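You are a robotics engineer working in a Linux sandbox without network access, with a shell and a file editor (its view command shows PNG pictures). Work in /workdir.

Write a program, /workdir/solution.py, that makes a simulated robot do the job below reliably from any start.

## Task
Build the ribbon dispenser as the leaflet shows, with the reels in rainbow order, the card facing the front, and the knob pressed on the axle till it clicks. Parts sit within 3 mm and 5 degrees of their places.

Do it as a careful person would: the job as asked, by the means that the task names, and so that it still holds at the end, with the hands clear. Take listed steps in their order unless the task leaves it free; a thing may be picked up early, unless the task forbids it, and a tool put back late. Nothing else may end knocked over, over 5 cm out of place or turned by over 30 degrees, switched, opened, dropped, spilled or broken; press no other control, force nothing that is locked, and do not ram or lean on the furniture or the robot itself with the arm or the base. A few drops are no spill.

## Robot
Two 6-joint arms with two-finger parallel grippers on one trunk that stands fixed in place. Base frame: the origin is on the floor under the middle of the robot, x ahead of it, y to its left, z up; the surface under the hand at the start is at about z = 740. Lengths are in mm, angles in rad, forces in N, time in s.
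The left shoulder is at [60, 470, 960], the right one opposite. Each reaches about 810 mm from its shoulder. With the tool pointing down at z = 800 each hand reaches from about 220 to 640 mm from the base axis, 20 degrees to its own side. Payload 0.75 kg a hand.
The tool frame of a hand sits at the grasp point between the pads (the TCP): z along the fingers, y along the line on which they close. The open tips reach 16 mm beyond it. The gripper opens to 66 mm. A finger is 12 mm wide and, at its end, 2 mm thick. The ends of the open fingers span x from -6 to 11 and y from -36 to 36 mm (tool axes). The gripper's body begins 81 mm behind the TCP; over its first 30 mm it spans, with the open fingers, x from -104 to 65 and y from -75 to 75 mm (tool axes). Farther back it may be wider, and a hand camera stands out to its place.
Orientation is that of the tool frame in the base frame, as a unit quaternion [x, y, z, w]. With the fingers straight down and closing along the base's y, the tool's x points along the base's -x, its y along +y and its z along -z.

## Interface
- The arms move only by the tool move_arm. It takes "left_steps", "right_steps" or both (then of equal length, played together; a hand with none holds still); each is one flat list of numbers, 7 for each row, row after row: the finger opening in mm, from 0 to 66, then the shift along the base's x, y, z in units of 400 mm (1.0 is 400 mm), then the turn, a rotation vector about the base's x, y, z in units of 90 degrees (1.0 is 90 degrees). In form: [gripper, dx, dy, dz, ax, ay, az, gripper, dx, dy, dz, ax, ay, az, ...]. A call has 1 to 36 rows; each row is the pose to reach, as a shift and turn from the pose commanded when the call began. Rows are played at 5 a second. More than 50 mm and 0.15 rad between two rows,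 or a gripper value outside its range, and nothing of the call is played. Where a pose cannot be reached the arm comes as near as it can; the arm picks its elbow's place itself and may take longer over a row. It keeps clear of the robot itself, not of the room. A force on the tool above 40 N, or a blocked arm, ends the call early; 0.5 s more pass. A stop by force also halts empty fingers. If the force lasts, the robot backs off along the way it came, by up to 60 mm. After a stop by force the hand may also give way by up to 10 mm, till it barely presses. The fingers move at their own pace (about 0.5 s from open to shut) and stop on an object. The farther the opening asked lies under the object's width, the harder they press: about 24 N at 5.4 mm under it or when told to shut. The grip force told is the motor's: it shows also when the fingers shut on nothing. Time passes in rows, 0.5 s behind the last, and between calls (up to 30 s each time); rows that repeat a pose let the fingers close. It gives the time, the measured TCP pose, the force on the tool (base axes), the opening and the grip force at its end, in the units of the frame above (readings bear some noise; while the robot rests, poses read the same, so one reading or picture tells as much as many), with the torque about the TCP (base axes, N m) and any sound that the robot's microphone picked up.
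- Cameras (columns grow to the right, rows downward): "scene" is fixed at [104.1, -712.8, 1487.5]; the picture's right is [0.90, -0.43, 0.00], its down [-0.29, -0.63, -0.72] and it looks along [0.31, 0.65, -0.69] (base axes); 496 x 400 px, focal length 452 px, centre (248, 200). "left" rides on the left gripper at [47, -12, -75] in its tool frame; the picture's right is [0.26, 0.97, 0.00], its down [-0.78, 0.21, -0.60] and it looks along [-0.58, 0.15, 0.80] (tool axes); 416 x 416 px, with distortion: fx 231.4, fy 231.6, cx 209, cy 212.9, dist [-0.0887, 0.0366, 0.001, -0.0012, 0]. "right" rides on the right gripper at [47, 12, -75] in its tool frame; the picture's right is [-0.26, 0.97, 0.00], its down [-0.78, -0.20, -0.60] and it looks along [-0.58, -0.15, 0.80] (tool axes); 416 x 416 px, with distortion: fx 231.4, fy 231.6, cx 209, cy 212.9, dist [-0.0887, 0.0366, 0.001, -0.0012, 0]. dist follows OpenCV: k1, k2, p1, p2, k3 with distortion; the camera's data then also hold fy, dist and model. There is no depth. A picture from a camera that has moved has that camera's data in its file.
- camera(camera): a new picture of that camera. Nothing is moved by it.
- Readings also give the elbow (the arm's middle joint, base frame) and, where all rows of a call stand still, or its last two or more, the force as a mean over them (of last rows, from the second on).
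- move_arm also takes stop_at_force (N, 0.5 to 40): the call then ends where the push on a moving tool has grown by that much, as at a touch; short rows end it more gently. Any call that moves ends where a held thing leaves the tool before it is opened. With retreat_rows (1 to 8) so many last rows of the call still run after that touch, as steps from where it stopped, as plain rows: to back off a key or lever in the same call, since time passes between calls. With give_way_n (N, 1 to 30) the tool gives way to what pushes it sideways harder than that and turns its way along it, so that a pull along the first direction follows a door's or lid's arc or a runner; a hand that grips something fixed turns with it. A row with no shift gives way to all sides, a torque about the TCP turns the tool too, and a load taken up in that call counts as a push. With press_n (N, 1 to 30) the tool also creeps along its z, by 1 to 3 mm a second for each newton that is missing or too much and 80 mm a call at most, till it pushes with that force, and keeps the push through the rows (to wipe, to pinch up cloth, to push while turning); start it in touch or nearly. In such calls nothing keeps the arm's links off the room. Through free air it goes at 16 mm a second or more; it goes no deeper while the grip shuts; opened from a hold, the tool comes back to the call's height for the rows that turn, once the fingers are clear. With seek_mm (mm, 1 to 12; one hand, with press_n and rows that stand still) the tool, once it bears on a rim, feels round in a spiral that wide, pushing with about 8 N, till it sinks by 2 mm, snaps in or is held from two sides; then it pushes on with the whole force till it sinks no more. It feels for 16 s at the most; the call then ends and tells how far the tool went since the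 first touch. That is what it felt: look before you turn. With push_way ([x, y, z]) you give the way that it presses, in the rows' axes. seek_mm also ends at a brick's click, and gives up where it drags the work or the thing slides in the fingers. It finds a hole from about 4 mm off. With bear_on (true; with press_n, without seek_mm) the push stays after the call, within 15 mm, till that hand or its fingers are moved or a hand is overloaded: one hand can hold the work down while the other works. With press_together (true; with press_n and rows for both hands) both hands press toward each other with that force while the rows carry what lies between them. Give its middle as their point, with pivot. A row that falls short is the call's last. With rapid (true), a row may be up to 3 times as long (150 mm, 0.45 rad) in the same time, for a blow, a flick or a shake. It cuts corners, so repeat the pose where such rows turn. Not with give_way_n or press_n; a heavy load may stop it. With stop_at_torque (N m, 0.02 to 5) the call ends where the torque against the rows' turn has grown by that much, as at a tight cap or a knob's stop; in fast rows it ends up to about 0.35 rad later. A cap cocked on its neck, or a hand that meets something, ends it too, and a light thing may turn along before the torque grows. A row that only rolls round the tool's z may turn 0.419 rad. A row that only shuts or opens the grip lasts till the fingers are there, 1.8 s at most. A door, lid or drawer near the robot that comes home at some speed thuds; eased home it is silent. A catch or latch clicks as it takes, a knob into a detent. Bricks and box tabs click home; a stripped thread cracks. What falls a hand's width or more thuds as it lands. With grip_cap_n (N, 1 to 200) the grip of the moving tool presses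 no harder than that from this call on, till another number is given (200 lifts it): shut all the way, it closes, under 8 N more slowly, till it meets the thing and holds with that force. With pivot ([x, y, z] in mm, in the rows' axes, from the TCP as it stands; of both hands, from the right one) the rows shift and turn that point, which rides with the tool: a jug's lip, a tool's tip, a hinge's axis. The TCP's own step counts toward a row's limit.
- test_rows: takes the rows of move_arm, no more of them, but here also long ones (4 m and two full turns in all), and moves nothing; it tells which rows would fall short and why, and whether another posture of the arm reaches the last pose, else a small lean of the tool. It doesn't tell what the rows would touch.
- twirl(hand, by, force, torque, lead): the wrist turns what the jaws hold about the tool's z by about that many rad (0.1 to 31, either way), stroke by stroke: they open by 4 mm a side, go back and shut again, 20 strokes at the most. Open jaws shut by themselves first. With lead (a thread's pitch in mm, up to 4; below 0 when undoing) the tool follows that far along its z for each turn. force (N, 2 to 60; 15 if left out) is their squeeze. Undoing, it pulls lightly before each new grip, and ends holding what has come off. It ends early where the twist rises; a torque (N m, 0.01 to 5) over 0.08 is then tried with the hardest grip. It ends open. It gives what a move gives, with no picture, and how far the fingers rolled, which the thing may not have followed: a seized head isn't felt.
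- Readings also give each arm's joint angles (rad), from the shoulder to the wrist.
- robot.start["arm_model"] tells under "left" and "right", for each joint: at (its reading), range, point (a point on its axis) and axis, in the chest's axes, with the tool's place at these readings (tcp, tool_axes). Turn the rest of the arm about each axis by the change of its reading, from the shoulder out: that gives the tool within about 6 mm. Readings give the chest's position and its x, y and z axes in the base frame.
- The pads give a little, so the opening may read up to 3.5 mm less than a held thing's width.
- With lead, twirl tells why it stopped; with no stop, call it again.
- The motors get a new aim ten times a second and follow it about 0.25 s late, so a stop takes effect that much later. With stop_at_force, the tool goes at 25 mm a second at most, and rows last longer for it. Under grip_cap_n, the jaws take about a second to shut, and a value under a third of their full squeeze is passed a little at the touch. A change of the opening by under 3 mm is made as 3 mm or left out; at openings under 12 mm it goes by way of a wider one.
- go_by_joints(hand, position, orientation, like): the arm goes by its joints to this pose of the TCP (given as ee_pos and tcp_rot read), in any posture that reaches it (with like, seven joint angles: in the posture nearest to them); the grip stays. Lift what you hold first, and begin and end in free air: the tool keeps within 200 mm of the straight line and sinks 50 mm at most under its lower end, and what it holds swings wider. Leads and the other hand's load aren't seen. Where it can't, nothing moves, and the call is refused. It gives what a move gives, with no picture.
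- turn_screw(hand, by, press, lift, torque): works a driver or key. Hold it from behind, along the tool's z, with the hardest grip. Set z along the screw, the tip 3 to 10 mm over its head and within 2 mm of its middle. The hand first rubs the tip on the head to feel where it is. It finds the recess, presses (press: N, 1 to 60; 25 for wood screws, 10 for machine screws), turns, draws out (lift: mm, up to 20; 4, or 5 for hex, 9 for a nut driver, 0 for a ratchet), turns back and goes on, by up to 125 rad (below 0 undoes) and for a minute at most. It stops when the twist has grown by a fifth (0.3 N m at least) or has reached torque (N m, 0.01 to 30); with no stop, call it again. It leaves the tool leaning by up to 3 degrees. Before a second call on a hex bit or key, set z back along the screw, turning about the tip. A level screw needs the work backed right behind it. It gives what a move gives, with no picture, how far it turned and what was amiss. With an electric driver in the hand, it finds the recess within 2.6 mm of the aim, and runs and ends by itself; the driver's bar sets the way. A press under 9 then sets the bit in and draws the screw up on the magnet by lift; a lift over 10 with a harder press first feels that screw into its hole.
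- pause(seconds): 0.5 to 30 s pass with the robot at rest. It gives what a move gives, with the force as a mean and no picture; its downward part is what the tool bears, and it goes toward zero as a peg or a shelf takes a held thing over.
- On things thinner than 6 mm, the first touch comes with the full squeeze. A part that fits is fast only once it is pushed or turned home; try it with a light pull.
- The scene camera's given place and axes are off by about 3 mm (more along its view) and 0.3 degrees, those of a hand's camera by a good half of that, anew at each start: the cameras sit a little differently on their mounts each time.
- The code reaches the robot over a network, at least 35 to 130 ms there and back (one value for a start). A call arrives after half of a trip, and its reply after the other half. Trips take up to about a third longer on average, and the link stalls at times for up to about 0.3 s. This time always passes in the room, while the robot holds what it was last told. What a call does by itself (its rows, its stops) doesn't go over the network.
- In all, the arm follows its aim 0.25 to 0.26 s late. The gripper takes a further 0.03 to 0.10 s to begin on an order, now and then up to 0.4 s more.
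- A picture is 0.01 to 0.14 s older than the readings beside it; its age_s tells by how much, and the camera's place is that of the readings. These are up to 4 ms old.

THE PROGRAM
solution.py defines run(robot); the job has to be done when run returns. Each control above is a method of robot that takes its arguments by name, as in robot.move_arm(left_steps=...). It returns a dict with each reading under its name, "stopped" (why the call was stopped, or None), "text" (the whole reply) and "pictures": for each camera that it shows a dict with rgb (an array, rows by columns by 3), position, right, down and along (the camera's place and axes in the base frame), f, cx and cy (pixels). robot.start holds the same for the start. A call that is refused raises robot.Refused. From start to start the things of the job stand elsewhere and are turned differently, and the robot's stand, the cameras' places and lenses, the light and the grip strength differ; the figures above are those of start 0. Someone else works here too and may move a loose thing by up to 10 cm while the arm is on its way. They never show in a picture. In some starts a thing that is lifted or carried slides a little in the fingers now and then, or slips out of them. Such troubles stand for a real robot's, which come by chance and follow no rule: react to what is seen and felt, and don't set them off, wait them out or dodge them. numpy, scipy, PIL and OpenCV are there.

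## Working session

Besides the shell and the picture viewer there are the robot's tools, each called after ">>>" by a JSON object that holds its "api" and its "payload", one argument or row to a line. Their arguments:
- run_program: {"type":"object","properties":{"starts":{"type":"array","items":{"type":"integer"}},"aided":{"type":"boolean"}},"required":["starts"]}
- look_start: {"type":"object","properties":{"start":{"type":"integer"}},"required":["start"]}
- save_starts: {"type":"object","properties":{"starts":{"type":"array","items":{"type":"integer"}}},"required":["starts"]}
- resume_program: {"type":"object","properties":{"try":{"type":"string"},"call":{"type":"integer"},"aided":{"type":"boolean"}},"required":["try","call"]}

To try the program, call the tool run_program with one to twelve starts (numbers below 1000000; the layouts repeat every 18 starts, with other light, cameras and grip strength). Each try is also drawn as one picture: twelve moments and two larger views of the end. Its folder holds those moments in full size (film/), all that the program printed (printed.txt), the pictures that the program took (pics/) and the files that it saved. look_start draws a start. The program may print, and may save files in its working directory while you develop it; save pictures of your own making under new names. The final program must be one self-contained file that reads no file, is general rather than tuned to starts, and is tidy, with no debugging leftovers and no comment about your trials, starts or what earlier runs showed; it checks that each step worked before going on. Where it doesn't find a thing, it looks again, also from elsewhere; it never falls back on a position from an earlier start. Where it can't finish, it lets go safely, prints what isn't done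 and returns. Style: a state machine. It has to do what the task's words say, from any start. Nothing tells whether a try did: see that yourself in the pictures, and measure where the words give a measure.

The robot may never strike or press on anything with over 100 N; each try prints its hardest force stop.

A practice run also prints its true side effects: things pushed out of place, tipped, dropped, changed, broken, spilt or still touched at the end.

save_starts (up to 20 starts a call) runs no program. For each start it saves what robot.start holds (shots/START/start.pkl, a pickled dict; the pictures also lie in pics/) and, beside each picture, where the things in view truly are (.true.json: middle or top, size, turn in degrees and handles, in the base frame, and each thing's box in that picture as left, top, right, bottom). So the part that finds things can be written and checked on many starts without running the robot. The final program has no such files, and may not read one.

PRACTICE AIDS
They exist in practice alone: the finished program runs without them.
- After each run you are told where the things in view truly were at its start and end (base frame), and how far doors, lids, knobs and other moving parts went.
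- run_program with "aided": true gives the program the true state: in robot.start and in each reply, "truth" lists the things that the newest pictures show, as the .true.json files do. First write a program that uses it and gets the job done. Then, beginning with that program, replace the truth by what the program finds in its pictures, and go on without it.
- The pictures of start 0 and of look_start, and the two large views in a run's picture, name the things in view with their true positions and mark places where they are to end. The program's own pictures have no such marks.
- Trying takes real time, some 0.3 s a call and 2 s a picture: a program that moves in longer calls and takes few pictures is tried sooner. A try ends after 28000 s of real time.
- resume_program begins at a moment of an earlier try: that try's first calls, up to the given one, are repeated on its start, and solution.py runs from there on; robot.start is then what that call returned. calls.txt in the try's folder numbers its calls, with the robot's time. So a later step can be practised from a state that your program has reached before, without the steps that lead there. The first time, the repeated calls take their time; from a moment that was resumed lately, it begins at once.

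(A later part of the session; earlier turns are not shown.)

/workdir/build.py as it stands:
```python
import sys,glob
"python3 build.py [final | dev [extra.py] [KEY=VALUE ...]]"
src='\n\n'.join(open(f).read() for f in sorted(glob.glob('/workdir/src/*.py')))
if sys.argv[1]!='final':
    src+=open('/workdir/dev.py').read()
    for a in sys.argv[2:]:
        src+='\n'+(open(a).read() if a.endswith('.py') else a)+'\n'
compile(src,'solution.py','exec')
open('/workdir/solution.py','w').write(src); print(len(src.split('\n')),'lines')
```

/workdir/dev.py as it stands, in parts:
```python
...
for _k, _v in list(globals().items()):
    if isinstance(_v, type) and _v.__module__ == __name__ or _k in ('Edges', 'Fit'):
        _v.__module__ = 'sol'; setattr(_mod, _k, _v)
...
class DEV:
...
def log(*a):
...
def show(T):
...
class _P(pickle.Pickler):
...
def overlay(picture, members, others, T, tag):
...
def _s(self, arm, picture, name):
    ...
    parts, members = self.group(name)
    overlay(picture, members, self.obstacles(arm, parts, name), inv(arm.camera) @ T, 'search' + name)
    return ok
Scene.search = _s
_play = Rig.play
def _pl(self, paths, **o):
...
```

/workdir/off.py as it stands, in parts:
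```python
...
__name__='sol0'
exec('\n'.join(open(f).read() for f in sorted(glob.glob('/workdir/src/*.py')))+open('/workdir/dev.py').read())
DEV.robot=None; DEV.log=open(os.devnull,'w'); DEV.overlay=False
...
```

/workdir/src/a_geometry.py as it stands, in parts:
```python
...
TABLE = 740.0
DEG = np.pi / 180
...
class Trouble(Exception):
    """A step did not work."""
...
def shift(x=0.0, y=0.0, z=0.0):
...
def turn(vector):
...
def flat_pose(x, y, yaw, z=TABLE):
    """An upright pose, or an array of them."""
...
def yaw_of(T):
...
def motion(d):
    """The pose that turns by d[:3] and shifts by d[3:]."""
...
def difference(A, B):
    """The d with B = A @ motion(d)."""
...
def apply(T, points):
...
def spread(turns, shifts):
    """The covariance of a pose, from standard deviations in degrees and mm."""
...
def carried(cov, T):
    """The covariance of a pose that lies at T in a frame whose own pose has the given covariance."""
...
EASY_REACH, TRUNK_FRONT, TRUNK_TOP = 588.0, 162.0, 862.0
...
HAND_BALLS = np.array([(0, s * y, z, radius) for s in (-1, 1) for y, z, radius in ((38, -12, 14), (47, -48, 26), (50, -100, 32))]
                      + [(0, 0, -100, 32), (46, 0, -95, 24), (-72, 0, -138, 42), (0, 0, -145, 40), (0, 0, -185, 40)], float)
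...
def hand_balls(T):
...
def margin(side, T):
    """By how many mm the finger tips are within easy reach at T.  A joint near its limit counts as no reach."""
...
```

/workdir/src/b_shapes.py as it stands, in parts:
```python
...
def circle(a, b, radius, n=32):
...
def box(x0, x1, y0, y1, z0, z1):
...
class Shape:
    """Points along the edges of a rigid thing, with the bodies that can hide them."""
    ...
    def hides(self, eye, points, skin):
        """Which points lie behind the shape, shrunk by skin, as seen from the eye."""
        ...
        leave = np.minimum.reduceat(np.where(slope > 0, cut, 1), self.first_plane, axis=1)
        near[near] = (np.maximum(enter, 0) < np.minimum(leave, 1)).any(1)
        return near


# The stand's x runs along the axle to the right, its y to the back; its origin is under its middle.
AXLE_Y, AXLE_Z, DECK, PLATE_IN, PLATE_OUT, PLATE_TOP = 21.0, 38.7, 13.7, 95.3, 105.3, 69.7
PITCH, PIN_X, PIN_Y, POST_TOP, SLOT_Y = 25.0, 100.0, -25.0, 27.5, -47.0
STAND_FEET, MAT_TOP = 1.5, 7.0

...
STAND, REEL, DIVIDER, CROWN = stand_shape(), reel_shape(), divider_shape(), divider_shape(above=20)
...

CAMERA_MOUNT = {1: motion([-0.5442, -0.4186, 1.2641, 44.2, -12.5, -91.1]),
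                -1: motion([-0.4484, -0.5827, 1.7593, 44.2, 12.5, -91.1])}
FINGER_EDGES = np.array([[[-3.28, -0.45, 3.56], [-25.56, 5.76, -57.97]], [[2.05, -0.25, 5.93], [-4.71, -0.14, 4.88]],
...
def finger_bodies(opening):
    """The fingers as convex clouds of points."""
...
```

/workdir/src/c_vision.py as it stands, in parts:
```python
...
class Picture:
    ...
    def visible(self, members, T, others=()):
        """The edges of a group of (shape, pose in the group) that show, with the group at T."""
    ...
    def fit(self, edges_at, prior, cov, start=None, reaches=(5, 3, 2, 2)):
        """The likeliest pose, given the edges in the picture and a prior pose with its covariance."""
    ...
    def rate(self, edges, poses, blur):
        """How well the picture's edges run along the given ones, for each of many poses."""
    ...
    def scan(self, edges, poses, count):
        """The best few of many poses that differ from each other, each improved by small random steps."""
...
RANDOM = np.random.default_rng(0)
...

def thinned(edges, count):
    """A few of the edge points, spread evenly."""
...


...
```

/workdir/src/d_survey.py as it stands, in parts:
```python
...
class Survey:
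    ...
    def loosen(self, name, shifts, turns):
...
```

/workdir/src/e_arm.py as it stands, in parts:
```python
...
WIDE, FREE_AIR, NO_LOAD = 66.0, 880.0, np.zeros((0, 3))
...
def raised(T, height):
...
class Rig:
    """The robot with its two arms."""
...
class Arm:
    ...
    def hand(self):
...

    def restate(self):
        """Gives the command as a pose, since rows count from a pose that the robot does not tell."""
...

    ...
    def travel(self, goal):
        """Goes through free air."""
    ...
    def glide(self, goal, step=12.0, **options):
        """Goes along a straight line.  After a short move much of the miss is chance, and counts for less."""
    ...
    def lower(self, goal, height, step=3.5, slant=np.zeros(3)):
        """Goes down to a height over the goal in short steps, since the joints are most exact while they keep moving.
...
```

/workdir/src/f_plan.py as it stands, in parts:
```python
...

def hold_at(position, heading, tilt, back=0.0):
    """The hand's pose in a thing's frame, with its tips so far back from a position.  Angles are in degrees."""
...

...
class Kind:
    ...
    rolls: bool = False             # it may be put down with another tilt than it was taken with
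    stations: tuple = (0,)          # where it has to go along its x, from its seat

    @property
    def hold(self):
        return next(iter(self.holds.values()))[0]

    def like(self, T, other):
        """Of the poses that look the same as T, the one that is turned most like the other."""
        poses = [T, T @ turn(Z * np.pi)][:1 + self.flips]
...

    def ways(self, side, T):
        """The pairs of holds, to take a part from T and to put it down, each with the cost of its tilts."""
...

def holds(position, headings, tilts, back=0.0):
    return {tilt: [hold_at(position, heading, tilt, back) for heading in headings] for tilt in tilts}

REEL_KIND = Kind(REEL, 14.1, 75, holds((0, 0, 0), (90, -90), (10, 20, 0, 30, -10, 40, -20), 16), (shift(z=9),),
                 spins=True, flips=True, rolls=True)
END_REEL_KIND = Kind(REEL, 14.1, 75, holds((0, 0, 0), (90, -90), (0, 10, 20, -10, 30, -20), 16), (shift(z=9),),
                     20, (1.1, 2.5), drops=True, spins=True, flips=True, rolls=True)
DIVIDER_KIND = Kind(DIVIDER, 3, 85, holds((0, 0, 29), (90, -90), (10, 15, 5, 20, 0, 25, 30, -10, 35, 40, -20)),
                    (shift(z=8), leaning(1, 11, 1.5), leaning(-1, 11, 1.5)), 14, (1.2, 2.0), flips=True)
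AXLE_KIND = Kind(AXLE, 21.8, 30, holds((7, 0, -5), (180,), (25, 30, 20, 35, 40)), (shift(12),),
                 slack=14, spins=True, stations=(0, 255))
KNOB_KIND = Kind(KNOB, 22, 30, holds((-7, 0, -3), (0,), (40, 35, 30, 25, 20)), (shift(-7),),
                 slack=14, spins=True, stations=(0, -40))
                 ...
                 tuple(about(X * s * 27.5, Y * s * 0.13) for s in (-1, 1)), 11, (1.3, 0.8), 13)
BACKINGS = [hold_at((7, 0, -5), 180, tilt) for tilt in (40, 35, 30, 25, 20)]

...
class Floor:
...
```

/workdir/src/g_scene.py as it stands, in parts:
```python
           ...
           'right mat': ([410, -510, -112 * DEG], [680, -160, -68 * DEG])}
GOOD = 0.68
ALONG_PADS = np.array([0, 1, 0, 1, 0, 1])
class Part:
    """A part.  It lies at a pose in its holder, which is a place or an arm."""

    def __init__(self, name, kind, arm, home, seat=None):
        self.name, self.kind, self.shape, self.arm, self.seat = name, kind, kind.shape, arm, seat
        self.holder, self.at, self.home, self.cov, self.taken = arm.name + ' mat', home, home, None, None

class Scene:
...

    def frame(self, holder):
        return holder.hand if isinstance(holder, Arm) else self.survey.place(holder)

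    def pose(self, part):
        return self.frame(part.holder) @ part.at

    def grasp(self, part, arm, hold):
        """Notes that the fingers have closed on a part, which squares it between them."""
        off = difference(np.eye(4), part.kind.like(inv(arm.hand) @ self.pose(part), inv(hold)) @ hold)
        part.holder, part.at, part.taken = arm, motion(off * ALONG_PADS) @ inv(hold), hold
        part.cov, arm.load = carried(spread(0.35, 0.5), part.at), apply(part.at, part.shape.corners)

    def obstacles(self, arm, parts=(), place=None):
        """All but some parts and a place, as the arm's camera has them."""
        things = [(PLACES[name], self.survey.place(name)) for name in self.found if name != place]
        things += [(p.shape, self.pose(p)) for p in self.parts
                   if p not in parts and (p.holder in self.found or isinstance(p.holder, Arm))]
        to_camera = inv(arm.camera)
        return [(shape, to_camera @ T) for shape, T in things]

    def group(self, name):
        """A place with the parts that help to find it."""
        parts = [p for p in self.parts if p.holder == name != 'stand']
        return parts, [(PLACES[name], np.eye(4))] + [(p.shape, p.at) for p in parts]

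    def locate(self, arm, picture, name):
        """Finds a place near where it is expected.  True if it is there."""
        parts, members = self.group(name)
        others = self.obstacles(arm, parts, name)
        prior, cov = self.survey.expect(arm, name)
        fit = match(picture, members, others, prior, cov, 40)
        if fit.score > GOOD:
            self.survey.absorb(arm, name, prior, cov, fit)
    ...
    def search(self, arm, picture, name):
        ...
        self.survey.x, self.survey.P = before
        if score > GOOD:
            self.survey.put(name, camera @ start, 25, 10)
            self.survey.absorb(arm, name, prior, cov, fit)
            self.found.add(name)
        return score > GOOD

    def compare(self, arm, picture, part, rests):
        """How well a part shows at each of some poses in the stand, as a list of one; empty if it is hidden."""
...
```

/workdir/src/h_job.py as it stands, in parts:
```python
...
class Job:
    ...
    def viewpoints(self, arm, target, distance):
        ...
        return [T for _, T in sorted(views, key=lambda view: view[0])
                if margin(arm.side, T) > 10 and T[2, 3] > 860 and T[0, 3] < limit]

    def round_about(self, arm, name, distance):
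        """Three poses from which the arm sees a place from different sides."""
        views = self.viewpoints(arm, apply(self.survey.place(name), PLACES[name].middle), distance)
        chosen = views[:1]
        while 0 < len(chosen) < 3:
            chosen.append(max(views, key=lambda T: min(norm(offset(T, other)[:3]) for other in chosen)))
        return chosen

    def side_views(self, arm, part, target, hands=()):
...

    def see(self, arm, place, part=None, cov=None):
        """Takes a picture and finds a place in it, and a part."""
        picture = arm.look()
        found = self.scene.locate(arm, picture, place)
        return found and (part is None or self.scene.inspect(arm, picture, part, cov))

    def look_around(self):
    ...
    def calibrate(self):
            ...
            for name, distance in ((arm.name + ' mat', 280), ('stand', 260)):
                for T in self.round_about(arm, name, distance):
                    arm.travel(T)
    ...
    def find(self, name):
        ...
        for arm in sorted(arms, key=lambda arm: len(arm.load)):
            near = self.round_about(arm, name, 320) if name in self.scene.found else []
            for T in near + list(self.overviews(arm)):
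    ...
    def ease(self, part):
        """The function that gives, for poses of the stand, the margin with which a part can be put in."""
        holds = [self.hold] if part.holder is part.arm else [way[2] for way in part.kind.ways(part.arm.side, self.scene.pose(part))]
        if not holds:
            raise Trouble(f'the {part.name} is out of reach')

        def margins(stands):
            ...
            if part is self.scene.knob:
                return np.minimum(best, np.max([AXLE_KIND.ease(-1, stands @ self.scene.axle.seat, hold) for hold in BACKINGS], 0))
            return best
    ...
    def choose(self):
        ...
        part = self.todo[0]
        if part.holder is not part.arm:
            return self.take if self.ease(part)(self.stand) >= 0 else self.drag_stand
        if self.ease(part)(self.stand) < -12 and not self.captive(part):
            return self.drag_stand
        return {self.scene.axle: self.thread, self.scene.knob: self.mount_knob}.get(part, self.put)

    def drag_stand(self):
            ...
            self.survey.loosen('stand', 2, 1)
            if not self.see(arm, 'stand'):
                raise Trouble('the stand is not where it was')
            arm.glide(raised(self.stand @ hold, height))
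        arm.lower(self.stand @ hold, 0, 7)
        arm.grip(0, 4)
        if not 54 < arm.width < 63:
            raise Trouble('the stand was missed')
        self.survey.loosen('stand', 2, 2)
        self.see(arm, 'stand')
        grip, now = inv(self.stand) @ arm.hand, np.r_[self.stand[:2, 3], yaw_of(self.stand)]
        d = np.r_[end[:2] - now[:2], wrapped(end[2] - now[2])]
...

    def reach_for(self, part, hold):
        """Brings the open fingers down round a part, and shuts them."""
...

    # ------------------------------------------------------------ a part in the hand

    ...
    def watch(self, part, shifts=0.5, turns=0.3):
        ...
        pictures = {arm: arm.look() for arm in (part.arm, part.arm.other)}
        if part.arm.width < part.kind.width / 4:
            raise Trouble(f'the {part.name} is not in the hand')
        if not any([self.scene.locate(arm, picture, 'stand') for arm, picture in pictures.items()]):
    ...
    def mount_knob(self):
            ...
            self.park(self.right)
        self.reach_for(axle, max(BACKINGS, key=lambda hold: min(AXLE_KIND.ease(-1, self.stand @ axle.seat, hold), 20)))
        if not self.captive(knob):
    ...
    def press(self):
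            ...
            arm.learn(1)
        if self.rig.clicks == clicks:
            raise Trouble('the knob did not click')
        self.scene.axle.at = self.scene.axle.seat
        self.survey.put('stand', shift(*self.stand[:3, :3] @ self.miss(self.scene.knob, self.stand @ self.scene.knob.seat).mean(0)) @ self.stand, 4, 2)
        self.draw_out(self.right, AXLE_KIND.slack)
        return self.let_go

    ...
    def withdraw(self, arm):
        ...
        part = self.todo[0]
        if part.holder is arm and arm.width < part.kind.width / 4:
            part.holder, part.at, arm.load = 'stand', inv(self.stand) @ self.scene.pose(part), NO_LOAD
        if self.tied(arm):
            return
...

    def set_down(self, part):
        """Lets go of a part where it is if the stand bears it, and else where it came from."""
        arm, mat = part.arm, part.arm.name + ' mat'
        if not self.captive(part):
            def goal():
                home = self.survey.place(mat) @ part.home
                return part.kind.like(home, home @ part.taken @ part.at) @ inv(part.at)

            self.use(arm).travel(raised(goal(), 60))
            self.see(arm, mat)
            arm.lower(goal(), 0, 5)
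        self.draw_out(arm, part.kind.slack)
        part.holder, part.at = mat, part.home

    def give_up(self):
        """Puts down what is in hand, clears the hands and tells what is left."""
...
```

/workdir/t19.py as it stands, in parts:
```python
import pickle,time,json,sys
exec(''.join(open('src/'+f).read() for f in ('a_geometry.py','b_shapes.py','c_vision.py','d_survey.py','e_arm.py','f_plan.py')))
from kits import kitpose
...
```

View /workdir/tmp/m.png

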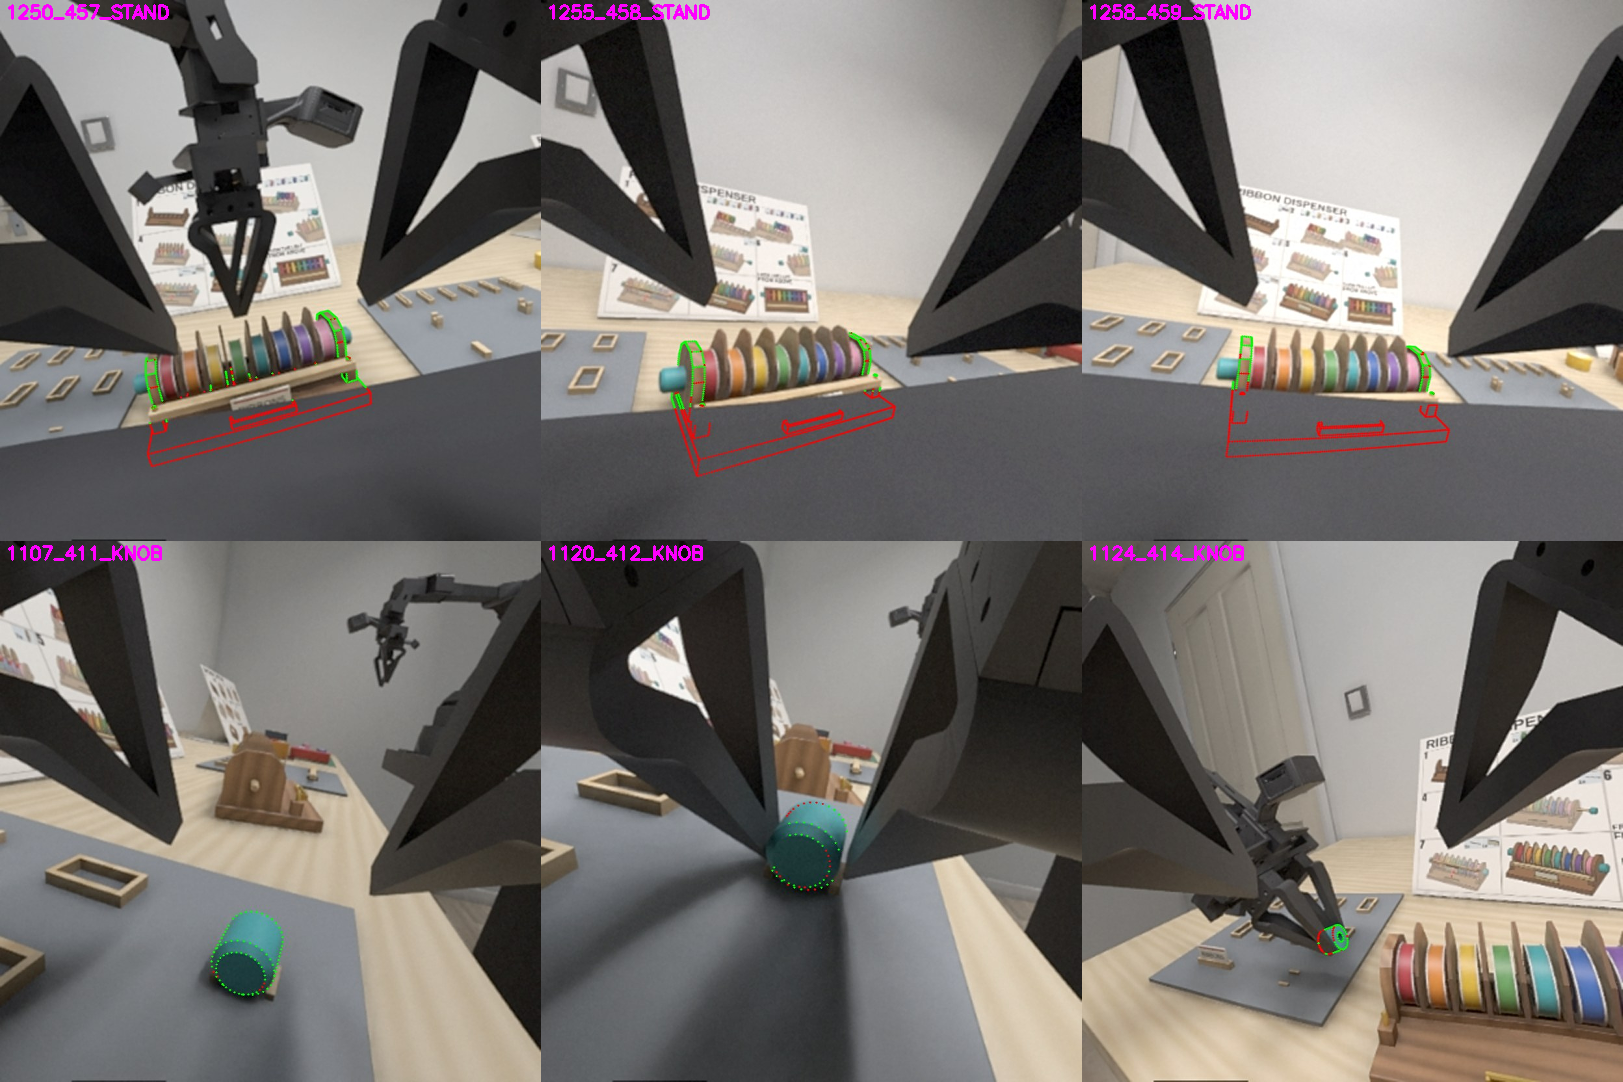

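```bash
cd /workdir; cp -r src src_bak3; python3 - <<'E'
import re
def sub(f, a, b, n=1):
    p='/workdir/src/'+f; s=open(p).read()
    assert s.count(a)>=1, (f, a)
    if n==1: assert s.count(a)==1, (f, a, s.count(a))
    open(p,'w').write(s.replace(a,b))

# ---- shapes
sub('b_shapes.py', '''        near[near] = (np.maximum(enter, 0) < np.minimum(leave, 1)).any(1)
        return near
''', '''        near[near] = (np.maximum(enter, 0) < np.minimum(leave, 1)).any(1)
        return near

    def distance(self, points):
        """How far each point lies outside the shape, at least."""
        return np.maximum.reduceat(points @ self.planes[:, :3].T - self.planes[:, 3], self.first_plane, axis=1).min(1)
''')
sub('b_shapes.py', '''
CAMERA_MOUNT =''', '''TRUNK = Shape([box(-100, TRUNK_FRONT, -450, 450, 600, TRUNK_TOP)], step=500)

CAMERA_MOUNT =''')

# ---- vision
sub('c_vision.py', '''def thinned(edges, count):''', '''def resting(shape, count):
    """Random poses in which a shape lies over the origin: on any side but a far end, every other one leaning."""
    sides = [turn(np.pi / 2 * axis) for axis in (0 * X, Y, X, -Y, 2 * X, -X)]
    sides = [T for T in sides if np.abs(T[2, :3]) @ (shape.high - shape.low) < 100]
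    for k in range(count):
        lean = RANDOM.standard_normal(3) * (k % 2) * min(0.4, 600 / shape.radius ** 2)
        T = turn(Z * RANDOM.uniform(0, 2 * np.pi)) @ turn(lean) @ sides[k // 2 % len(sides)]
        yield shift(*-apply(T, shape.middle)[:2], -apply(T, shape.points)[:, 2].min()) @ T


def thinned(edges, count):''')

# ---- arm
sub('e_arm.py', '''    @property
    def other(self):''', '''    @property
    def empty(self):
        return self.width < 0.25

    @property
    def other(self):''')
sub('e_arm.py', '''    def restate(self):''', '''    def pinch(self, width, name):
        """Shuts the fingers on a thing of that width.  The pads give a little."""
        self.grip(0, 4)
        if self.empty or not width - 3.6 < self.width < width:
            raise Trouble(f'the {name} was missed')

    def restate(self):''')

# ---- plan
s=open('/workdir/src/f_plan.py').read()
a=s.index('    def ways(self, side, T):'); b=s.index('def holds(position')
s=s[:a]+'''    def takes(self, side, T):
        """The grips with which a part can be taken from T, each with its cost."""
        ranked = [(rank, Grip(hold, self.width, tilt), self.ease(side, T, hold))
                  for rank, (tilt, holds) in enumerate(self.holds.items()) for hold in holds]
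        return [(rank - min(ease, 20) / 4, grip) for rank, grip, ease in ranked if ease > -8]

    def puts(self, tilts):
        """The holds with which a part can be put down that was taken with one of the tilts, each with its rank."""
        return [(rank, hold) for rank, (tilt, holds) in enumerate(self.holds.items()) for hold in holds
                if self.rolls or tilt in tilts]

    def best_put(self, side, seat, tilt):
        """The cost of putting a part in that was taken with a tilt, and the hold for it."""
        return min(((rank - min(self.ease(side, seat, hold, self.stations), 20) / 2, hold) for rank, hold in self.puts([tilt])),
                   key=lambda entry: entry[0])

    def grips(self):
        """All grips on a part that lies anyhow."""
        tilts = list(self.holds)[:1 if self.rolls else None]
        grips = [Grip(hold, self.width, tilt) for tilt in tilts for hold in self.holds[tilt]] + list(self.spares)
        return [grip._replace(hold=turn(X * angle * DEG) @ grip.hold)
                for grip in grips for angle in range(0, 360, 15 if self.spins else 360)]


'''+s[b:]
open('/workdir/src/f_plan.py','w').write(s)
sub('f_plan.py', '''def hold_at(position''', '''Grip = namedtuple('Grip', 'hold width tilt')    # the tilt is None if the part can't be put in with this grip


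def hold_at(position''')
sub('f_plan.py', '''    stations: tuple = (0,)          # where it has to go along its x, from its seat
''', '''    stations: tuple = (0,)          # where it has to go along its x, from its seat
    spares: tuple = ()              # other grips, for when it has fallen over
''')
sub('f_plan.py', '''REEL_KIND = Kind(REEL, 14.1, 75, holds((0, 0, 0), (90, -90), (10, 20, 0, 30, -10, 40, -20), 16), (shift(z=9),),
                 spins=True, flips=True, rolls=True)''', '''def spares(position, headings, tilts, back, width):
    return tuple(Grip(hold_at(position, heading, tilt, back), width, None) for heading in headings for tilt in tilts)


REEL_RIMS = spares((0, 0, 0), (0, 180), range(60, 121, 15), -1, 51.5)
DIVIDER_RIMS = spares((0, 0, 2), (0, 180), range(-120, 121, 15), 3.5, 53.5)
DIVIDER_TABS = spares((0, 0, -13), (90, -90), (140, 180, 220), 0, 3)
REEL_KIND = Kind(REEL, 14.1, 75, holds((0, 0, 0), (90, -90), (10, 20, 0, 30, -10, 40, -20), 16), (shift(z=9),),
                 spins=True, flips=True, rolls=True, spares=REEL_RIMS)''')
sub('f_plan.py', "drops=True, spins=True, flips=True, rolls=True)", "drops=True, spins=True, flips=True, rolls=True, spares=REEL_RIMS)")
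sub('f_plan.py', "14, (1.2, 2.0), flips=True)", "14, (1.2, 2.0), flips=True,\n                    spares=DIVIDER_RIMS + DIVIDER_TABS)")
sub('f_plan.py', "holds((-7, 0, -3), (0,), (40,", "holds((-9.5, 0, -1), (0,), (40,")
sub('f_plan.py', "BACKINGS = [hold_at((7, 0, -5), 180, tilt) for tilt in (40, 35, 30, 25, 20)]", "BACKINGS = [Grip(hold_at((9.5, 0, -3), 180, tilt), AXLE_KIND.width, tilt) for tilt in (40, 35, 30, 25, 20)]")
open('/workdir/src/f_plan.py','a').write('''

def plan_handover(side, at, kind):
    """Where a part goes that a hand has at a pose, to meet the other hand, and the grip with which that takes it."""
    places = np.tile(np.eye(4), (30000, 1, 1))
    places[:, :3, :3] = Rotation.from_quat(RANDOM.standard_normal((len(places), 4))).as_matrix()
    places[:, :3, 3] = RANDOM.uniform([330, -60, 900], [440, 60, 960], (len(places), 3))
    givers = places @ inv(at)
    places = places[(margin(side, givers) > 20) & (givers[:, 2, 2] < 0)]
    options = []
    for grip in kind.grips():
        gaps = norm(hand_balls(inv(at))[:, None] - hand_balls(grip.hold), axis=2) - HAND_BALLS[:, 3] - HAND_BALLS[:, 3:]
        if grip.width == kind.width and gaps.min() > 12:
            takers = places @ grip.hold
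            some = places[np.minimum(margin(-side, takers), margin(-side, takers @ shift(z=-70))) > 20]
            givers, takers = some @ inv(at), some @ grip.hold
            costs = 60 * np.maximum(givers[:, 2, 2], takers[:, 2, 2]) - np.minimum(apart(side, givers, takers), 30)
            if len(costs):
                extra = 200 if grip.tilt is None else list(kind.holds).index(grip.tilt)
                options.append((costs.min() + extra, some[costs.argmin()], grip))
    if not options:
        raise Trouble('the other hand has no way to take over')
    return min(options, key=lambda option: option[0])[1:]
''')

# ---- scene
sub('g_scene.py', 'GOOD = 0.68', 'GOOD, SURE, SEEK_RADIUS = 0.58, 0.64, 85.0')
sub('g_scene.py', '''    """A part.  It lies at a pose in its holder, which is a place or an arm."""''', '''    """A part.  It lies at a pose in its holder, which is a place or an arm, or None if it has gone astray."""''')
sub('g_scene.py', "self.holder, self.at, self.home, self.cov, self.taken = arm.name + ' mat', home, home, None, None", "self.holder, self.at, self.cov, self.grip = arm.name + ' mat', home, None, None")
s=open('/workdir/src/g_scene.py').read()
a=s.index('    def frame(self, holder):'); b=s.index('    def group(self, name):')
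s=s[:a]+'''    def frame(self, holder):
        return np.eye(4) if holder is None else holder.hand if isinstance(holder, Arm) else self.survey.place(holder)

    def pose(self, part):
        return self.frame(part.holder) @ part.at

    def grasp(self, part, arm, grip):
        """Notes that the fingers have closed on a part, which squares it between them."""
        off = difference(np.eye(4), part.kind.like(inv(arm.hand) @ self.pose(part), inv(grip.hold)) @ grip.hold)
        part.holder, part.arm, part.at, part.grip = arm, arm, motion(off * ALONG_PADS) @ inv(grip.hold), grip
        part.cov, arm.load = carried(spread(0.35, 0.5), part.at), apply(part.at, part.shape.corners)

    def leave(self, part, holder):
        """Notes that a part has been left in a place, or nobody knows where."""
        part.holder, part.at, part.arm.load = holder, inv(self.frame(holder)) @ self.pose(part), NO_LOAD

    def obstacles(self, camera, parts=(), place=None):
        """All but some parts and a place, in the frame of a camera."""
        things = [(TRUNK, np.eye(4))] + [(PLACES[name], self.survey.place(name)) for name in self.found if name != place]
        things += [(p.shape, self.pose(p)) for p in self.parts
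                   if p not in parts and (p.holder in self.found or isinstance(p.holder, Arm))]
        return [(shape, inv(camera) @ T) for shape, T in things]

    def room(self, points, radii=0.0):
        """The least gap between some balls and the table or the things on it."""
        gaps = [points[:, 2] - TABLE]
        for shape, T in self.obstacles(np.eye(4), [part for part in self.parts if isinstance(part.holder, Arm)]):
            if (norm(points - apply(T, shape.middle), axis=1) - radii).min() < shape.radius + 20:
                gaps.append(shape.distance(apply(inv(T), points)))
        return (np.min(gaps, 0) - radii).min()

'''+s[b:]
s=s.replace('self.obstacles(arm, ','self.obstacles(arm.camera, ')
s=s.replace('''        if score > GOOD:
            self.survey.put(name, camera @ start, 25, 10)''','''        if score > SURE:
            self.survey.put(name, camera @ start, 25, 10)''').replace('''            self.found.add(name)
        return score > GOOD''','''            self.found.add(name)
        return score > SURE''')
s=s.replace('''    def compare(self, arm''','''    def hunt(self, part, shots, spot):
        """Finds a part that lies anyhow round a spot, in pictures with their cameras' poses.  True if it is there."""
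        members = [(part.shape, np.eye(4))]
        twins = cKDTree([apply(self.pose(p), p.shape.middle) for p in self.parts if p.shape is part.shape and p is not part]
                        or [np.zeros(3)])
        grid = np.mgrid[-SEEK_RADIUS:SEEK_RADIUS:4, -SEEK_RADIUS:SEEK_RADIUS:4].reshape(2, -1).T
        places = flat_pose(*(grid + spot[:2]).T, np.zeros(len(grid)), TABLE + MAT_TOP)
        views = [(camera, picture, self.obstacles(camera, [part])) for camera, picture in shots]
        finds = []
        for k, (camera, picture, _) in enumerate(views):
            leads = []
            for rest in resting(part.shape, 120 if part.kind.spins and part.kind.flips else 480):
                edges = thinned(picture.visible(members, inv(camera) @ shift(*spot[:2], TABLE + MAT_TOP) @ rest), 40)
                poses = places @ rest
                poses = inv(camera) @ poses[twins.query(poses[:, :3] @ np.r_[part.shape.middle, 1])[0] > 20]
                if len(edges.points) > 20:
                    marks = picture.rate(edges, poses, 3)
                    leads.append((marks.max(), poses[marks.argmax()], edges))
            for _, T, edges in sorted(leads, key=lambda lead: -lead[0])[:12]:
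                T, cov, fits = camera @ picture.scan(edges, T[None], 1)[0], spread(10, 8), []
                for at, image, others in views[k:] + views[:k]:
                    fits.append(match(image, members, others, inv(at) @ T, cov, 20))
                    if fits[0].score < GOOD:
                        break
                    if fits[-1].score > GOOD:
                        T, cov = at @ fits[-1].pose, fits[-1].cov + spread(0.5, 1)
                if twins.query(apply(T, part.shape.middle))[0] > 14 and apply(T, part.shape.points)[:, 2].min() > TABLE - 6:
                    finds.append((np.mean(sorted([0, 0] + [fit.score for fit in fits])[-2:]), T))
        score, T = max(finds, key=lambda find: find[0], default=(0, None))
        if score > SURE:
            part.at = T
        return score > SURE

    def compare(self, arm''')
open('/workdir/src/g_scene.py','w').write(s)

# ---- job
sub('h_job.py', '''                if margin(arm.side, T) > 10 and T[2, 3] > 860 and T[0, 3] < limit]

    def round_about(self, arm, name, distance):
        """Three poses from which the arm sees a place from different sides."""
        views = self.viewpoints(arm, apply(self.survey.place(name), PLACES[name].middle), distance)
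''', '''                if margin(arm.side, T) > 10 and T[2, 3] > 860 and T[0, 3] < limit
                and not TRUNK.hides((T @ arm.mount)[:3, 3], np.array([[target[0] - 60, target[1], TABLE]]), 0)[0]]

    def middle(self, name):
        return apply(self.survey.place(name), PLACES[name].middle)

    def round_about(self, arm, target, distance):
        """Three poses from which the arm sees a target from different sides."""
        views = self.viewpoints(arm, target, distance)
''')
sub('h_job.py', "self.round_about(arm, name, distance):", "self.round_about(arm, self.middle(name), distance):")
sub('h_job.py', "self.round_about(arm, name, 320)", "self.round_about(arm, self.middle(name), 320)")
sub('h_job.py', '''    def see(self, arm, place, part=None, cov=None):
        """Takes a picture and finds a place in it, and a part."""
        picture = arm.look()
        found = self.scene.locate(arm, picture, place)
        return found and (part is None or self.scene.inspect(arm, picture, part, cov))
''', '''    def see(self, arm, name):
        """Takes a picture and finds a place in it."""
        picture = arm.look()
        if not self.scene.locate(arm, picture, name):
            raise Trouble(f'the {name} is not where it was')
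        return picture
''')
sub('h_job.py', '''        holds = [self.hold] if part.holder is part.arm else [way[2] for way in part.kind.ways(part.arm.side, self.scene.pose(part))]
        if not holds:
            raise Trouble(f'the {part.name} is out of reach')
''', '''        grips = [part.grip] if part.holder is part.arm else [grip for _, grip in part.kind.takes(part.arm.side, self.scene.pose(part))]
        if not grips:
            raise Trouble(f'the {part.name} is out of reach')
        holds = [hold for _, hold in part.kind.puts([grip.tilt for grip in grips])]
''')
sub('h_job.py', "stands @ self.scene.axle.seat, hold) for hold in BACKINGS]", "stands @ self.scene.axle.seat, grip.hold) for grip in BACKINGS]")
sub('h_job.py', '''        if part.holder is not part.arm:
            return self.take if self.ease(part)(self.stand) >= 0 else self.drag_stand
        if self.ease(part)(self.stand) < -12 and not self.captive(part):
            return self.drag_stand
''', '''        if part.holder is None:
            return self.seek
        if part.holder is not part.arm:
            return self.take if self.captive(part) or self.ease(part)(self.stand) >= 0 else self.drag_stand
        if part.grip.tilt is None:
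            return self.hand_over
        if self.ease(part)(self.stand) < -12 and not self.captive(part):
            return self.drag_stand
        self.hold = part.kind.best_put(part.arm.side, self.stand @ part.seat, part.grip.tilt)[1]
''')
sub('h_job.py', '''            if not self.see(arm, 'stand'):
                raise Trouble('the stand is not where it was')
            arm.glide(raised(self.stand @ hold, height))''', '''            self.see(arm, 'stand')
            arm.glide(raised(self.stand @ hold, height))''')
sub('h_job.py', '''        arm.grip(0, 4)
        if not 54 < arm.width < 63:
            raise Trouble('the stand was missed')
        self.survey.loosen('stand', 2, 2)
        self.see(arm, 'stand')
''', '''        arm.pinch(PLATE_WIDTH + 1.5, 'stand')
        self.survey.loosen('stand', 2, 2)
        self.scene.locate(arm, arm.look(), 'stand')
''')
sub('h_job.py', '''        if not self.see(arm, 'stand'):
            raise Trouble('the stand is not where it was dragged')
''', '''        self.see(arm, 'stand')
''')
sub('b_shapes.py', "STAND_FEET, MAT_TOP = 1.5, 7.0", "PLATE_WIDTH, STAND_FEET, MAT_TOP = 60.0, 1.5, 7.0")
s=open('/workdir/src/h_job.py').read()
a=s.index('    def reach_for(self, part, hold):'); b=s.index('    # ------------------------------------------------------------ a part in the hand')
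s=s[:a]+'''    def reach_for(self, part, grip, slack=None):
        """Brings the open fingers down round a part, and shuts them.  To a stray part they go along their own line."""
        arm, stray = part.arm, part.holder is None
        along = (self.scene.pose(part) @ grip.hold)[:3, 2]
        slant = (along / along[2] - Z) * stray

        def goal(height=0):
            T = self.scene.pose(part)
            return shift(*(Z + slant) * height) @ (T if stray else flat_pose(T[0, 3], T[1, 3], yaw_of(T), T[2, 3])) @ grip.hold

        arm.opening = WIDE
        arm.travel(raised(goal(42), max(part.kind.lift, 60) - 42))
        for height in (42, 26):
            if not stray:
                self.survey.loosen(part.holder, *((4, 1) if height > 30 else (0.3, 0.1)))
            picture = arm.look() if stray else self.see(arm, part.holder)
            if not self.scene.inspect(arm, picture, part, spread(1.5, 1.5 + stray)):
                if part is self.todo[0] and (self.troubles > 1 or not self.captive(part)):
                    self.scene.leave(part, None)
                raise Trouble(f'the {part.name} is not where it was')
            if height < 30 or slack:
                arm.opening = min(grip.width + (slack or 20), WIDE)
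            arm.glide(goal(height))
        if not arm.lower(goal(), 0, 5, slant):
            raise Trouble(f'the fingers do not get round the {part.name}')
        arm.pinch(grip.width, part.name)

    def lift(self, part, grip):
        """Lifts a part that has been gripped, and looks how it hangs in the fingers."""
        arm = part.arm
        self.scene.grasp(part, arm, grip)
        if not self.captive(part):
            arm.rise(10, 25, part.kind.lift)
        self.scene.inspect_held(arm, arm.look(), part, 1.5, 1)
        return self.choose

    def take(self):
        part = self.todo[0]
        kind, side = part.kind, self.use(part.arm).side
        takes = [(cost + kind.best_put(side, self.stand @ part.seat, grip.tilt)[0], grip)
                 for cost, grip in kind.takes(side, self.scene.pose(part))]
        if not takes:
            raise Trouble(f'the {part.name} is out of reach')
        grip = min(takes, key=lambda take: take[0])[1]
        self.reach_for(part, grip, kind.slack if part.holder == 'stand' else None)
        return self.lift(part, grip)

    # ------------------------------------------------------------ a part that has gone astray

    def seek(self):
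        """Looks for a part that has fallen or been moved, where it last was and then round about."""
        part = self.todo[0]
        last = apply(part.at, part.shape.middle)
        for aside in np.r_[[(0, 0)], circle(0, 0, 1.6 * SEEK_RADIUS, 6)]:
            spot, shots = np.r_[last[:2] + aside, TABLE + 20], []
            arm = self.use(self.left if spot[1] > 0 else self.right)
            for T in self.round_about(arm, spot, 260):
                arm.travel(T)
                picture = arm.look()
                for name in PLACES:
                    self.scene.locate(arm, picture, name)
                shots.append((arm.camera, picture))
            if self.scene.hunt(part, shots, spot):
                log('FOUND', show(part.at))
                return self.pick_up
        raise Trouble(f'the {part.name} was not found')

    def pick_up(self):
        """Picks up a stray part with a grip that has room, with one that does to put it in if there is any."""
        part, options = self.todo[0], []
        for arm in self.rig.arms if len(part.kind.stations) == 1 else [part.arm]:
            for grip in part.kind.grips():
                T = part.at @ grip.hold
                ease = part.kind.ease(arm.side, part.at, grip.hold)
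                if T[2, 2] < -0.6 and ease > -5:
                    cost = 70 * T[2, 2] + 40 * (grip.tilt is None) + 10 * (arm is not part.arm) - min(ease, 20)
                    cost += RANDOM.uniform(0, 2 + 10 * self.troubles)
                    for slack in (20, 8):
                        room = self.scene.room(*swept_by_hand(T, min(grip.width + slack, WIDE)))
                        if room > 0:
                            options.append((cost - 15 * min(room, 3) - slack / 2, arm, grip, slack))
        if not options:
            raise Trouble(f'no hand gets at the {part.name}')
        _, part.arm, grip, slack = min(options, key=lambda option: option[0])
        log('PICK', len(options), _, part.arm.name, grip.width, grip.tilt, slack, show(part.at @ grip.hold))
        self.use(part.arm)
        self.reach_for(part, grip, slack)
        return self.lift(part, grip)

    def hand_over(self):
        """Passes a part to the other hand, which takes it by its faces."""
        part = self.todo[0]
        giver, taker = part.arm, part.arm.other
        place, grip = plan_handover(giver.side, part.at, part.kind)
        log('MEET', show(place), grip.tilt, show(place @ inv(part.at)), show(place @ grip.hold))

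        def goal(back):
            return self.scene.pose(part) @ grip.hold @ shift(z=-back)

        self.park(giver)
        self.use(giver).travel(place @ inv(part.at))
        taker.opening = WIDE
        taker.travel(goal(70))
        try:
            for back, doubt in ((50, spread(5, 4)), (32, spread(1.5, 1.5))):
                taker.glide(goal(back))
                if not self.scene.inspect(taker, taker.look(), part, doubt):
                    raise Trouble(f'the {part.name} is not seen in the other hand')
            taker.opening = grip.width + 24
            for back in (30, 22, 15, 10, 6, 3, 0, 0):
                taker.glide(goal(back))
            taker.pinch(grip.width, part.name)
            self.scene.grasp(part, taker, grip)
        finally:
            free = part.arm.other
            free.grip(WIDE)
            start = free.hand
            for back in (10, 25, 70):
                free.glide(start @ shift(z=-back))
        self.scene.inspect_held(taker, taker.look(), part, 3, 2)
        self.park(giver)
        self.park(taker)
        return self.choose

'''+s[b:]
s=s.replace('''        if part.arm.width < part.kind.width / 4:
            raise Trouble(f'the {part.name} is not in the hand')''','''        if part.arm.empty:
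            raise Trouble(f'the {part.name} is not in the hand')''')
s=s.replace('''        self.reach_for(axle, max(BACKINGS, key=lambda hold: min(AXLE_KIND.ease(-1, self.stand @ axle.seat, hold), 20)))''','''        self.reach_for(axle, max(BACKINGS, key=lambda grip: min(AXLE_KIND.ease(-1, self.stand @ axle.seat, grip.hold), 20)))''')
s=s.replace('''        if self.rig.clicks == clicks:
            raise Trouble('the knob did not click')
''','''        if self.rig.clicks == clicks:
            if self.captive(self.scene.knob):
                self.scene.leave(self.scene.knob, 'stand')
                self.scene.knob.at = self.scene.knob.seat @ shift(-3)
            raise Trouble('the knob did not click')
''')
s=s.replace('''        if part.holder is arm and arm.width < part.kind.width / 4:
            part.holder, part.at, arm.load = 'stand', inv(self.stand) @ self.scene.pose(part), NO_LOAD
''','''        if part.holder is arm and arm.empty:
            self.scene.leave(part, 'stand' if self.captive(part) else None)
''')
a=s.index('    def set_down(self, part):'); b=s.index('    def give_up(self):')
s=s[:a]+'''    def set_down(self, part):
        """Lets go of a part where it is if the stand bears it, and else on a free spot of a mat or the table."""
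        arm = part.arm
        if not self.captive(part):
            points = apply(arm.hand @ part.at, part.shape.points[::5])
            moves = [shift(x - arm.hand[0, 3], y * arm.side - arm.hand[1, 3], TABLE + MAT_TOP - points[:, 2].min())
                     for x in range(340, 500, 20) for y in range(-60, 440, 20)]
            goal = max(moves, key=lambda T: min(margin(arm.side, T @ arm.hand), self.scene.room(apply(T, points) + Z * 20))) @ arm.hand
            self.use(arm).travel(raised(goal, 60))
            arm.lower(goal, -MAT_TOP, 5)
        self.scene.leave(part, None)
        self.draw_out(arm, part.kind.slack)

'''+s[b:]
open('/workdir/src/h_job.py','w').write(s)
open('/workdir/src/b_shapes.py','a').write('''

def swept_by_hand(T, opening):
    """Balls that cover the way of a hand along its own line, up to just short of T."""
    fingers = np.vstack([cloud[::2] for cloud in finger_bodies(opening)])
    balls = np.r_[np.c_[fingers, np.zeros(len(fingers))], HAND_BALLS[HAND_BALLS[:, 2] < -90]]
    balls = np.vstack([balls - (0, 0, back, 0) for back in (3, 12, 25)])
    return apply(T, balls[:, :3]), balls[:, 3]
''')
E
grep -n "part.arm.load\|\.taken\|\.home" src/*.py; python3 build.py dev; cat off.py | head -30; cat mont.py
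```

```text
src/g_scene.py:48:        part.holder, part.at, part.arm.load = holder, inv(self.frame(holder)) @ self.pose(part), NO_LOAD
2076 lines
"offline access to a run: checkpoints and pictures"
import glob,json,os,pickle,sys
from PIL import Image
__name__='sol0'
exec('\n'.join(open(f).read() for f in sorted(glob.glob('/workdir/src/*.py')))+open('/workdir/dev.py').read())
DEV.robot=None; DEV.log=open(os.devnull,'w'); DEV.overlay=False
def job_at(run,call): return _U(open(f'/workdir/runs/{run}/ck/{call}.pkl','rb')).load()
_recs={}
def recs(run):
    if run not in _recs: _recs[run]={c:(n,k,r) for c,n,k,r in pickle.load(open(f'/workdir/runs/{run}/rec.pkl','rb'))}
    return _recs[run]
_idx={}
def picdata(run,call):
    n,k,r=recs(run)[call]; d=dict(r['pictures'][k['camera']])
    if run not in _idx: _idx[run]=[(f,json.load(open(f))) for f in sorted(glob.glob(f'/workdir/runs/{run}/pics/*.json'))]
    f=min((e for e in _idx[run] if 'position' in e[1]),key=lambda e:norm(np.array(e[1]['position'])-d['position'])+abs(e[1].get('age_s',0)-d.get('age_s',0))*10)[0]
    d['rgb']=np.array(Image.open(f[:-4]+'png').convert('RGB')); return d
def look(arm,run,call):
    R=recs(run); c=max(c for c in R if c<call and R[c][0]!='camera') if any(c<call and R[c][0]!='camera' for c in R) else None
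    if c: arm.note(R[c][2])
    class Rb:
        def camera(s,camera): return {'pictures':{camera:picdata(run,call)}}
    arm.rig.robot=Rb(); arm.rig.settled=True; return arm.look()
def draw(picture,members,others,T,box=None,S=4):
    im=cv2.resize((255*(picture.image/255)**0.7).astype(np.uint8),None,fx=S,fy=S,interpolation=cv2.INTER_CUBIC)
    e=picture.visible(members,T,others); off,st,w,J=picture.measure(e,T,2); px=picture.project(apply(T,e.points))
    for p,ok in zip(px,(np.abs(off)<1)&(st>1)):
        cv2.circle(im,tuple(int(v) for v in np.rint(((p+.5)*S-.5)*8)),10,(0,255,0) if ok else (255,0,0),-1,16,3)
    if box:
        c=np.clip(((px.min(0)+px.max(0))/2).astype(int),np.array(box)//2,picture.size-np.array(box)//2)-np.array(box)//2
import sys, numpy as np, cv2, glob
from PIL import Image
def mont(files,out,cols=3,scale=1.5,rot=False):
    ims=[]
    for f in files:
        im=np.array(Image.open(f).convert('RGB'))
        if rot: im=im[::-1,::-1].copy()
        im=cv2.resize(im,None,fx=scale,fy=scale,interpolation=cv2.INTER_CUBIC)
        cv2.putText(im,f.split('/')[-1][:-4],(5,18),0,0.6,(255,0,255),2)
        ims.append(im)
    h=max(i.shape[0] for i in ims); w=max(i.shape[1] for i in ims)
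    rows=-(-len(ims)//cols)
    M=np.zeros((rows*h,cols*w,3),np.uint8)
    for k,im in enumerate(ims): M[k//cols*h:k//cols*h+im.shape[0],k%cols*w:k%cols*w+im.shape[1]]=im
    Image.fromarray(M).save(out)
if __name__=='__main__':
    mont(sys.argv[5:],sys.argv[1],int(sys.argv[2]),float(sys.argv[3]),sys.argv[4]=='r')
```

```bash
cd /workdir; python3 - <<'E'
s=open('dev.py').read()
s=s.replace("_k in ('Edges', 'Fit')","_k in ('Edges', 'Fit', 'Grip')")
s=s.replace("self.obstacles(arm, parts, name)","self.obstacles(arm.camera, parts, name)")
s=s.replace("_play = Rig.play","""_hunt = Scene.hunt
def _h(self, part, shots, spot):
    global match
    t = time.time(); keep, match = match, _match
    if DEV.overlay:
        with open('hunt_%d.pkl' % DEV.calls, 'wb') as f: _P(f).dump((self, part, shots, spot))
    ok = _hunt(self, part, shots, spot); match = keep
    log('  hunt', ok, spot, '%.1fs' % (time.time() - t))
    for camera, picture in shots: overlay(picture, [(part.shape, np.eye(4))], self.obstacles(camera, [part]), inv(camera) @ part.at, 'hunt')
    return ok
Scene.hunt = _h
Part.grip = None
_play = Rig.play""")
open('dev.py','w').write(s)
E
python3 build.py dev "RESUME='/workdir/runs/035_start24/ck/117.pkl'" "STOP=lambda j,s: len(j.todo)<17 or j.troubles>2"
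```

```text
2092 lines
```

>>> {"api": "resume_program", "payload": {
  "try": "035_start24",
  "call": 117
}}

```text
start 24: the program ran to its end; ended at 477 s after 205 calls; force stops 0; side effects: none; picture: runs/036_start24/film.png
truly, at the start (base frame, mm): ribbon stand middle [444.0, -38.0, 776.0], turned -62.0 degrees; ribbon reel middle [529.0, 282.0, 772.0], turned -178.0 degrees; ribbon reel middle [436.0, 219.0, 772.0], turned -178.0 degrees; ribbon reel middle [533.0, 162.0, 772.0], turned -178.0 degrees; ribbon reel middle [432.0, 339.0, 772.0], turned -178.0 degrees; ribbon reel middle [438.0, 159.0, 772.0], turned -178.0 degrees; ribbon reel middle [531.0, 222.0, 772.0], turned -178.0 degrees; ribbon reel middle [434.0, 279.0, 772.0], turned -178.0 degrees; ribbon reel middle [527.0, 342.0, 772.0], turned -178.0 degrees; plywood divider middle [512.0, -206.0, 782.0], turned 1.0 degrees; plywood divider middle [513.0, -244.0, 782.0], turned 1.0 degrees; plywood divider middle [514.0, -282.0, 782.0], turned 1.0 degrees; plywood divider middle [515.0, -320.0, 782.0], turned 1.0 degrees; plywood divider middle [516.0, -358.0, 782.0], turned 1.0 degrees; plywood divider middle [517.0, -396.0, 782.0], turned 1.0 degrees; plywood divider middle [518.0, -434.0, 782.0], turned 1.0 degrees
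truly, at the end (base frame, mm): ribbon stand middle [401.0, -53.0, 776.0], turned -165.0 degrees; ribbon reel middle [490.0, -50.0, 780.0], turned -75.0 degrees; ribbon reel middle [468.0, -58.0, 780.0], turned -75.0 degrees; ribbon reel middle [443.0, -63.0, 780.0], turned -75.0 degrees; ribbon reel middle [431.0, 341.0, 772.0], turned -178.0 degrees; ribbon reel middle [438.0, 161.0, 772.0], turned -178.0 degrees; ribbon reel middle [531.0, 224.0, 773.0], turned -178.0 degrees; ribbon reel middle [434.0, 281.0, 772.0], turned -178.0 degrees; ribbon reel middle [526.0, 344.0, 773.0], turned -178.0 degrees; plywood divider middle [512.0, -206.0, 782.0], turned 1.0 degrees; plywood divider middle [513.0, -244.0, 782.0], turned 1.0 degrees; plywood divider middle [514.0, -282.0, 782.0], turned 1.0 degrees; plywood divider middle [515.0, -320.0, 782.0], turned 1.0 degrees; plywood divider middle [516.0, -358.0, 782.0], turned 1.0 degrees; plywood divider middle [517.0, -396.0, 782.0], turned 1.0 degrees; plywood divider middle [518.0, -434.0, 782.0], turned 1.0 degrees
calls 322 sim 476 s, real 138 s
```

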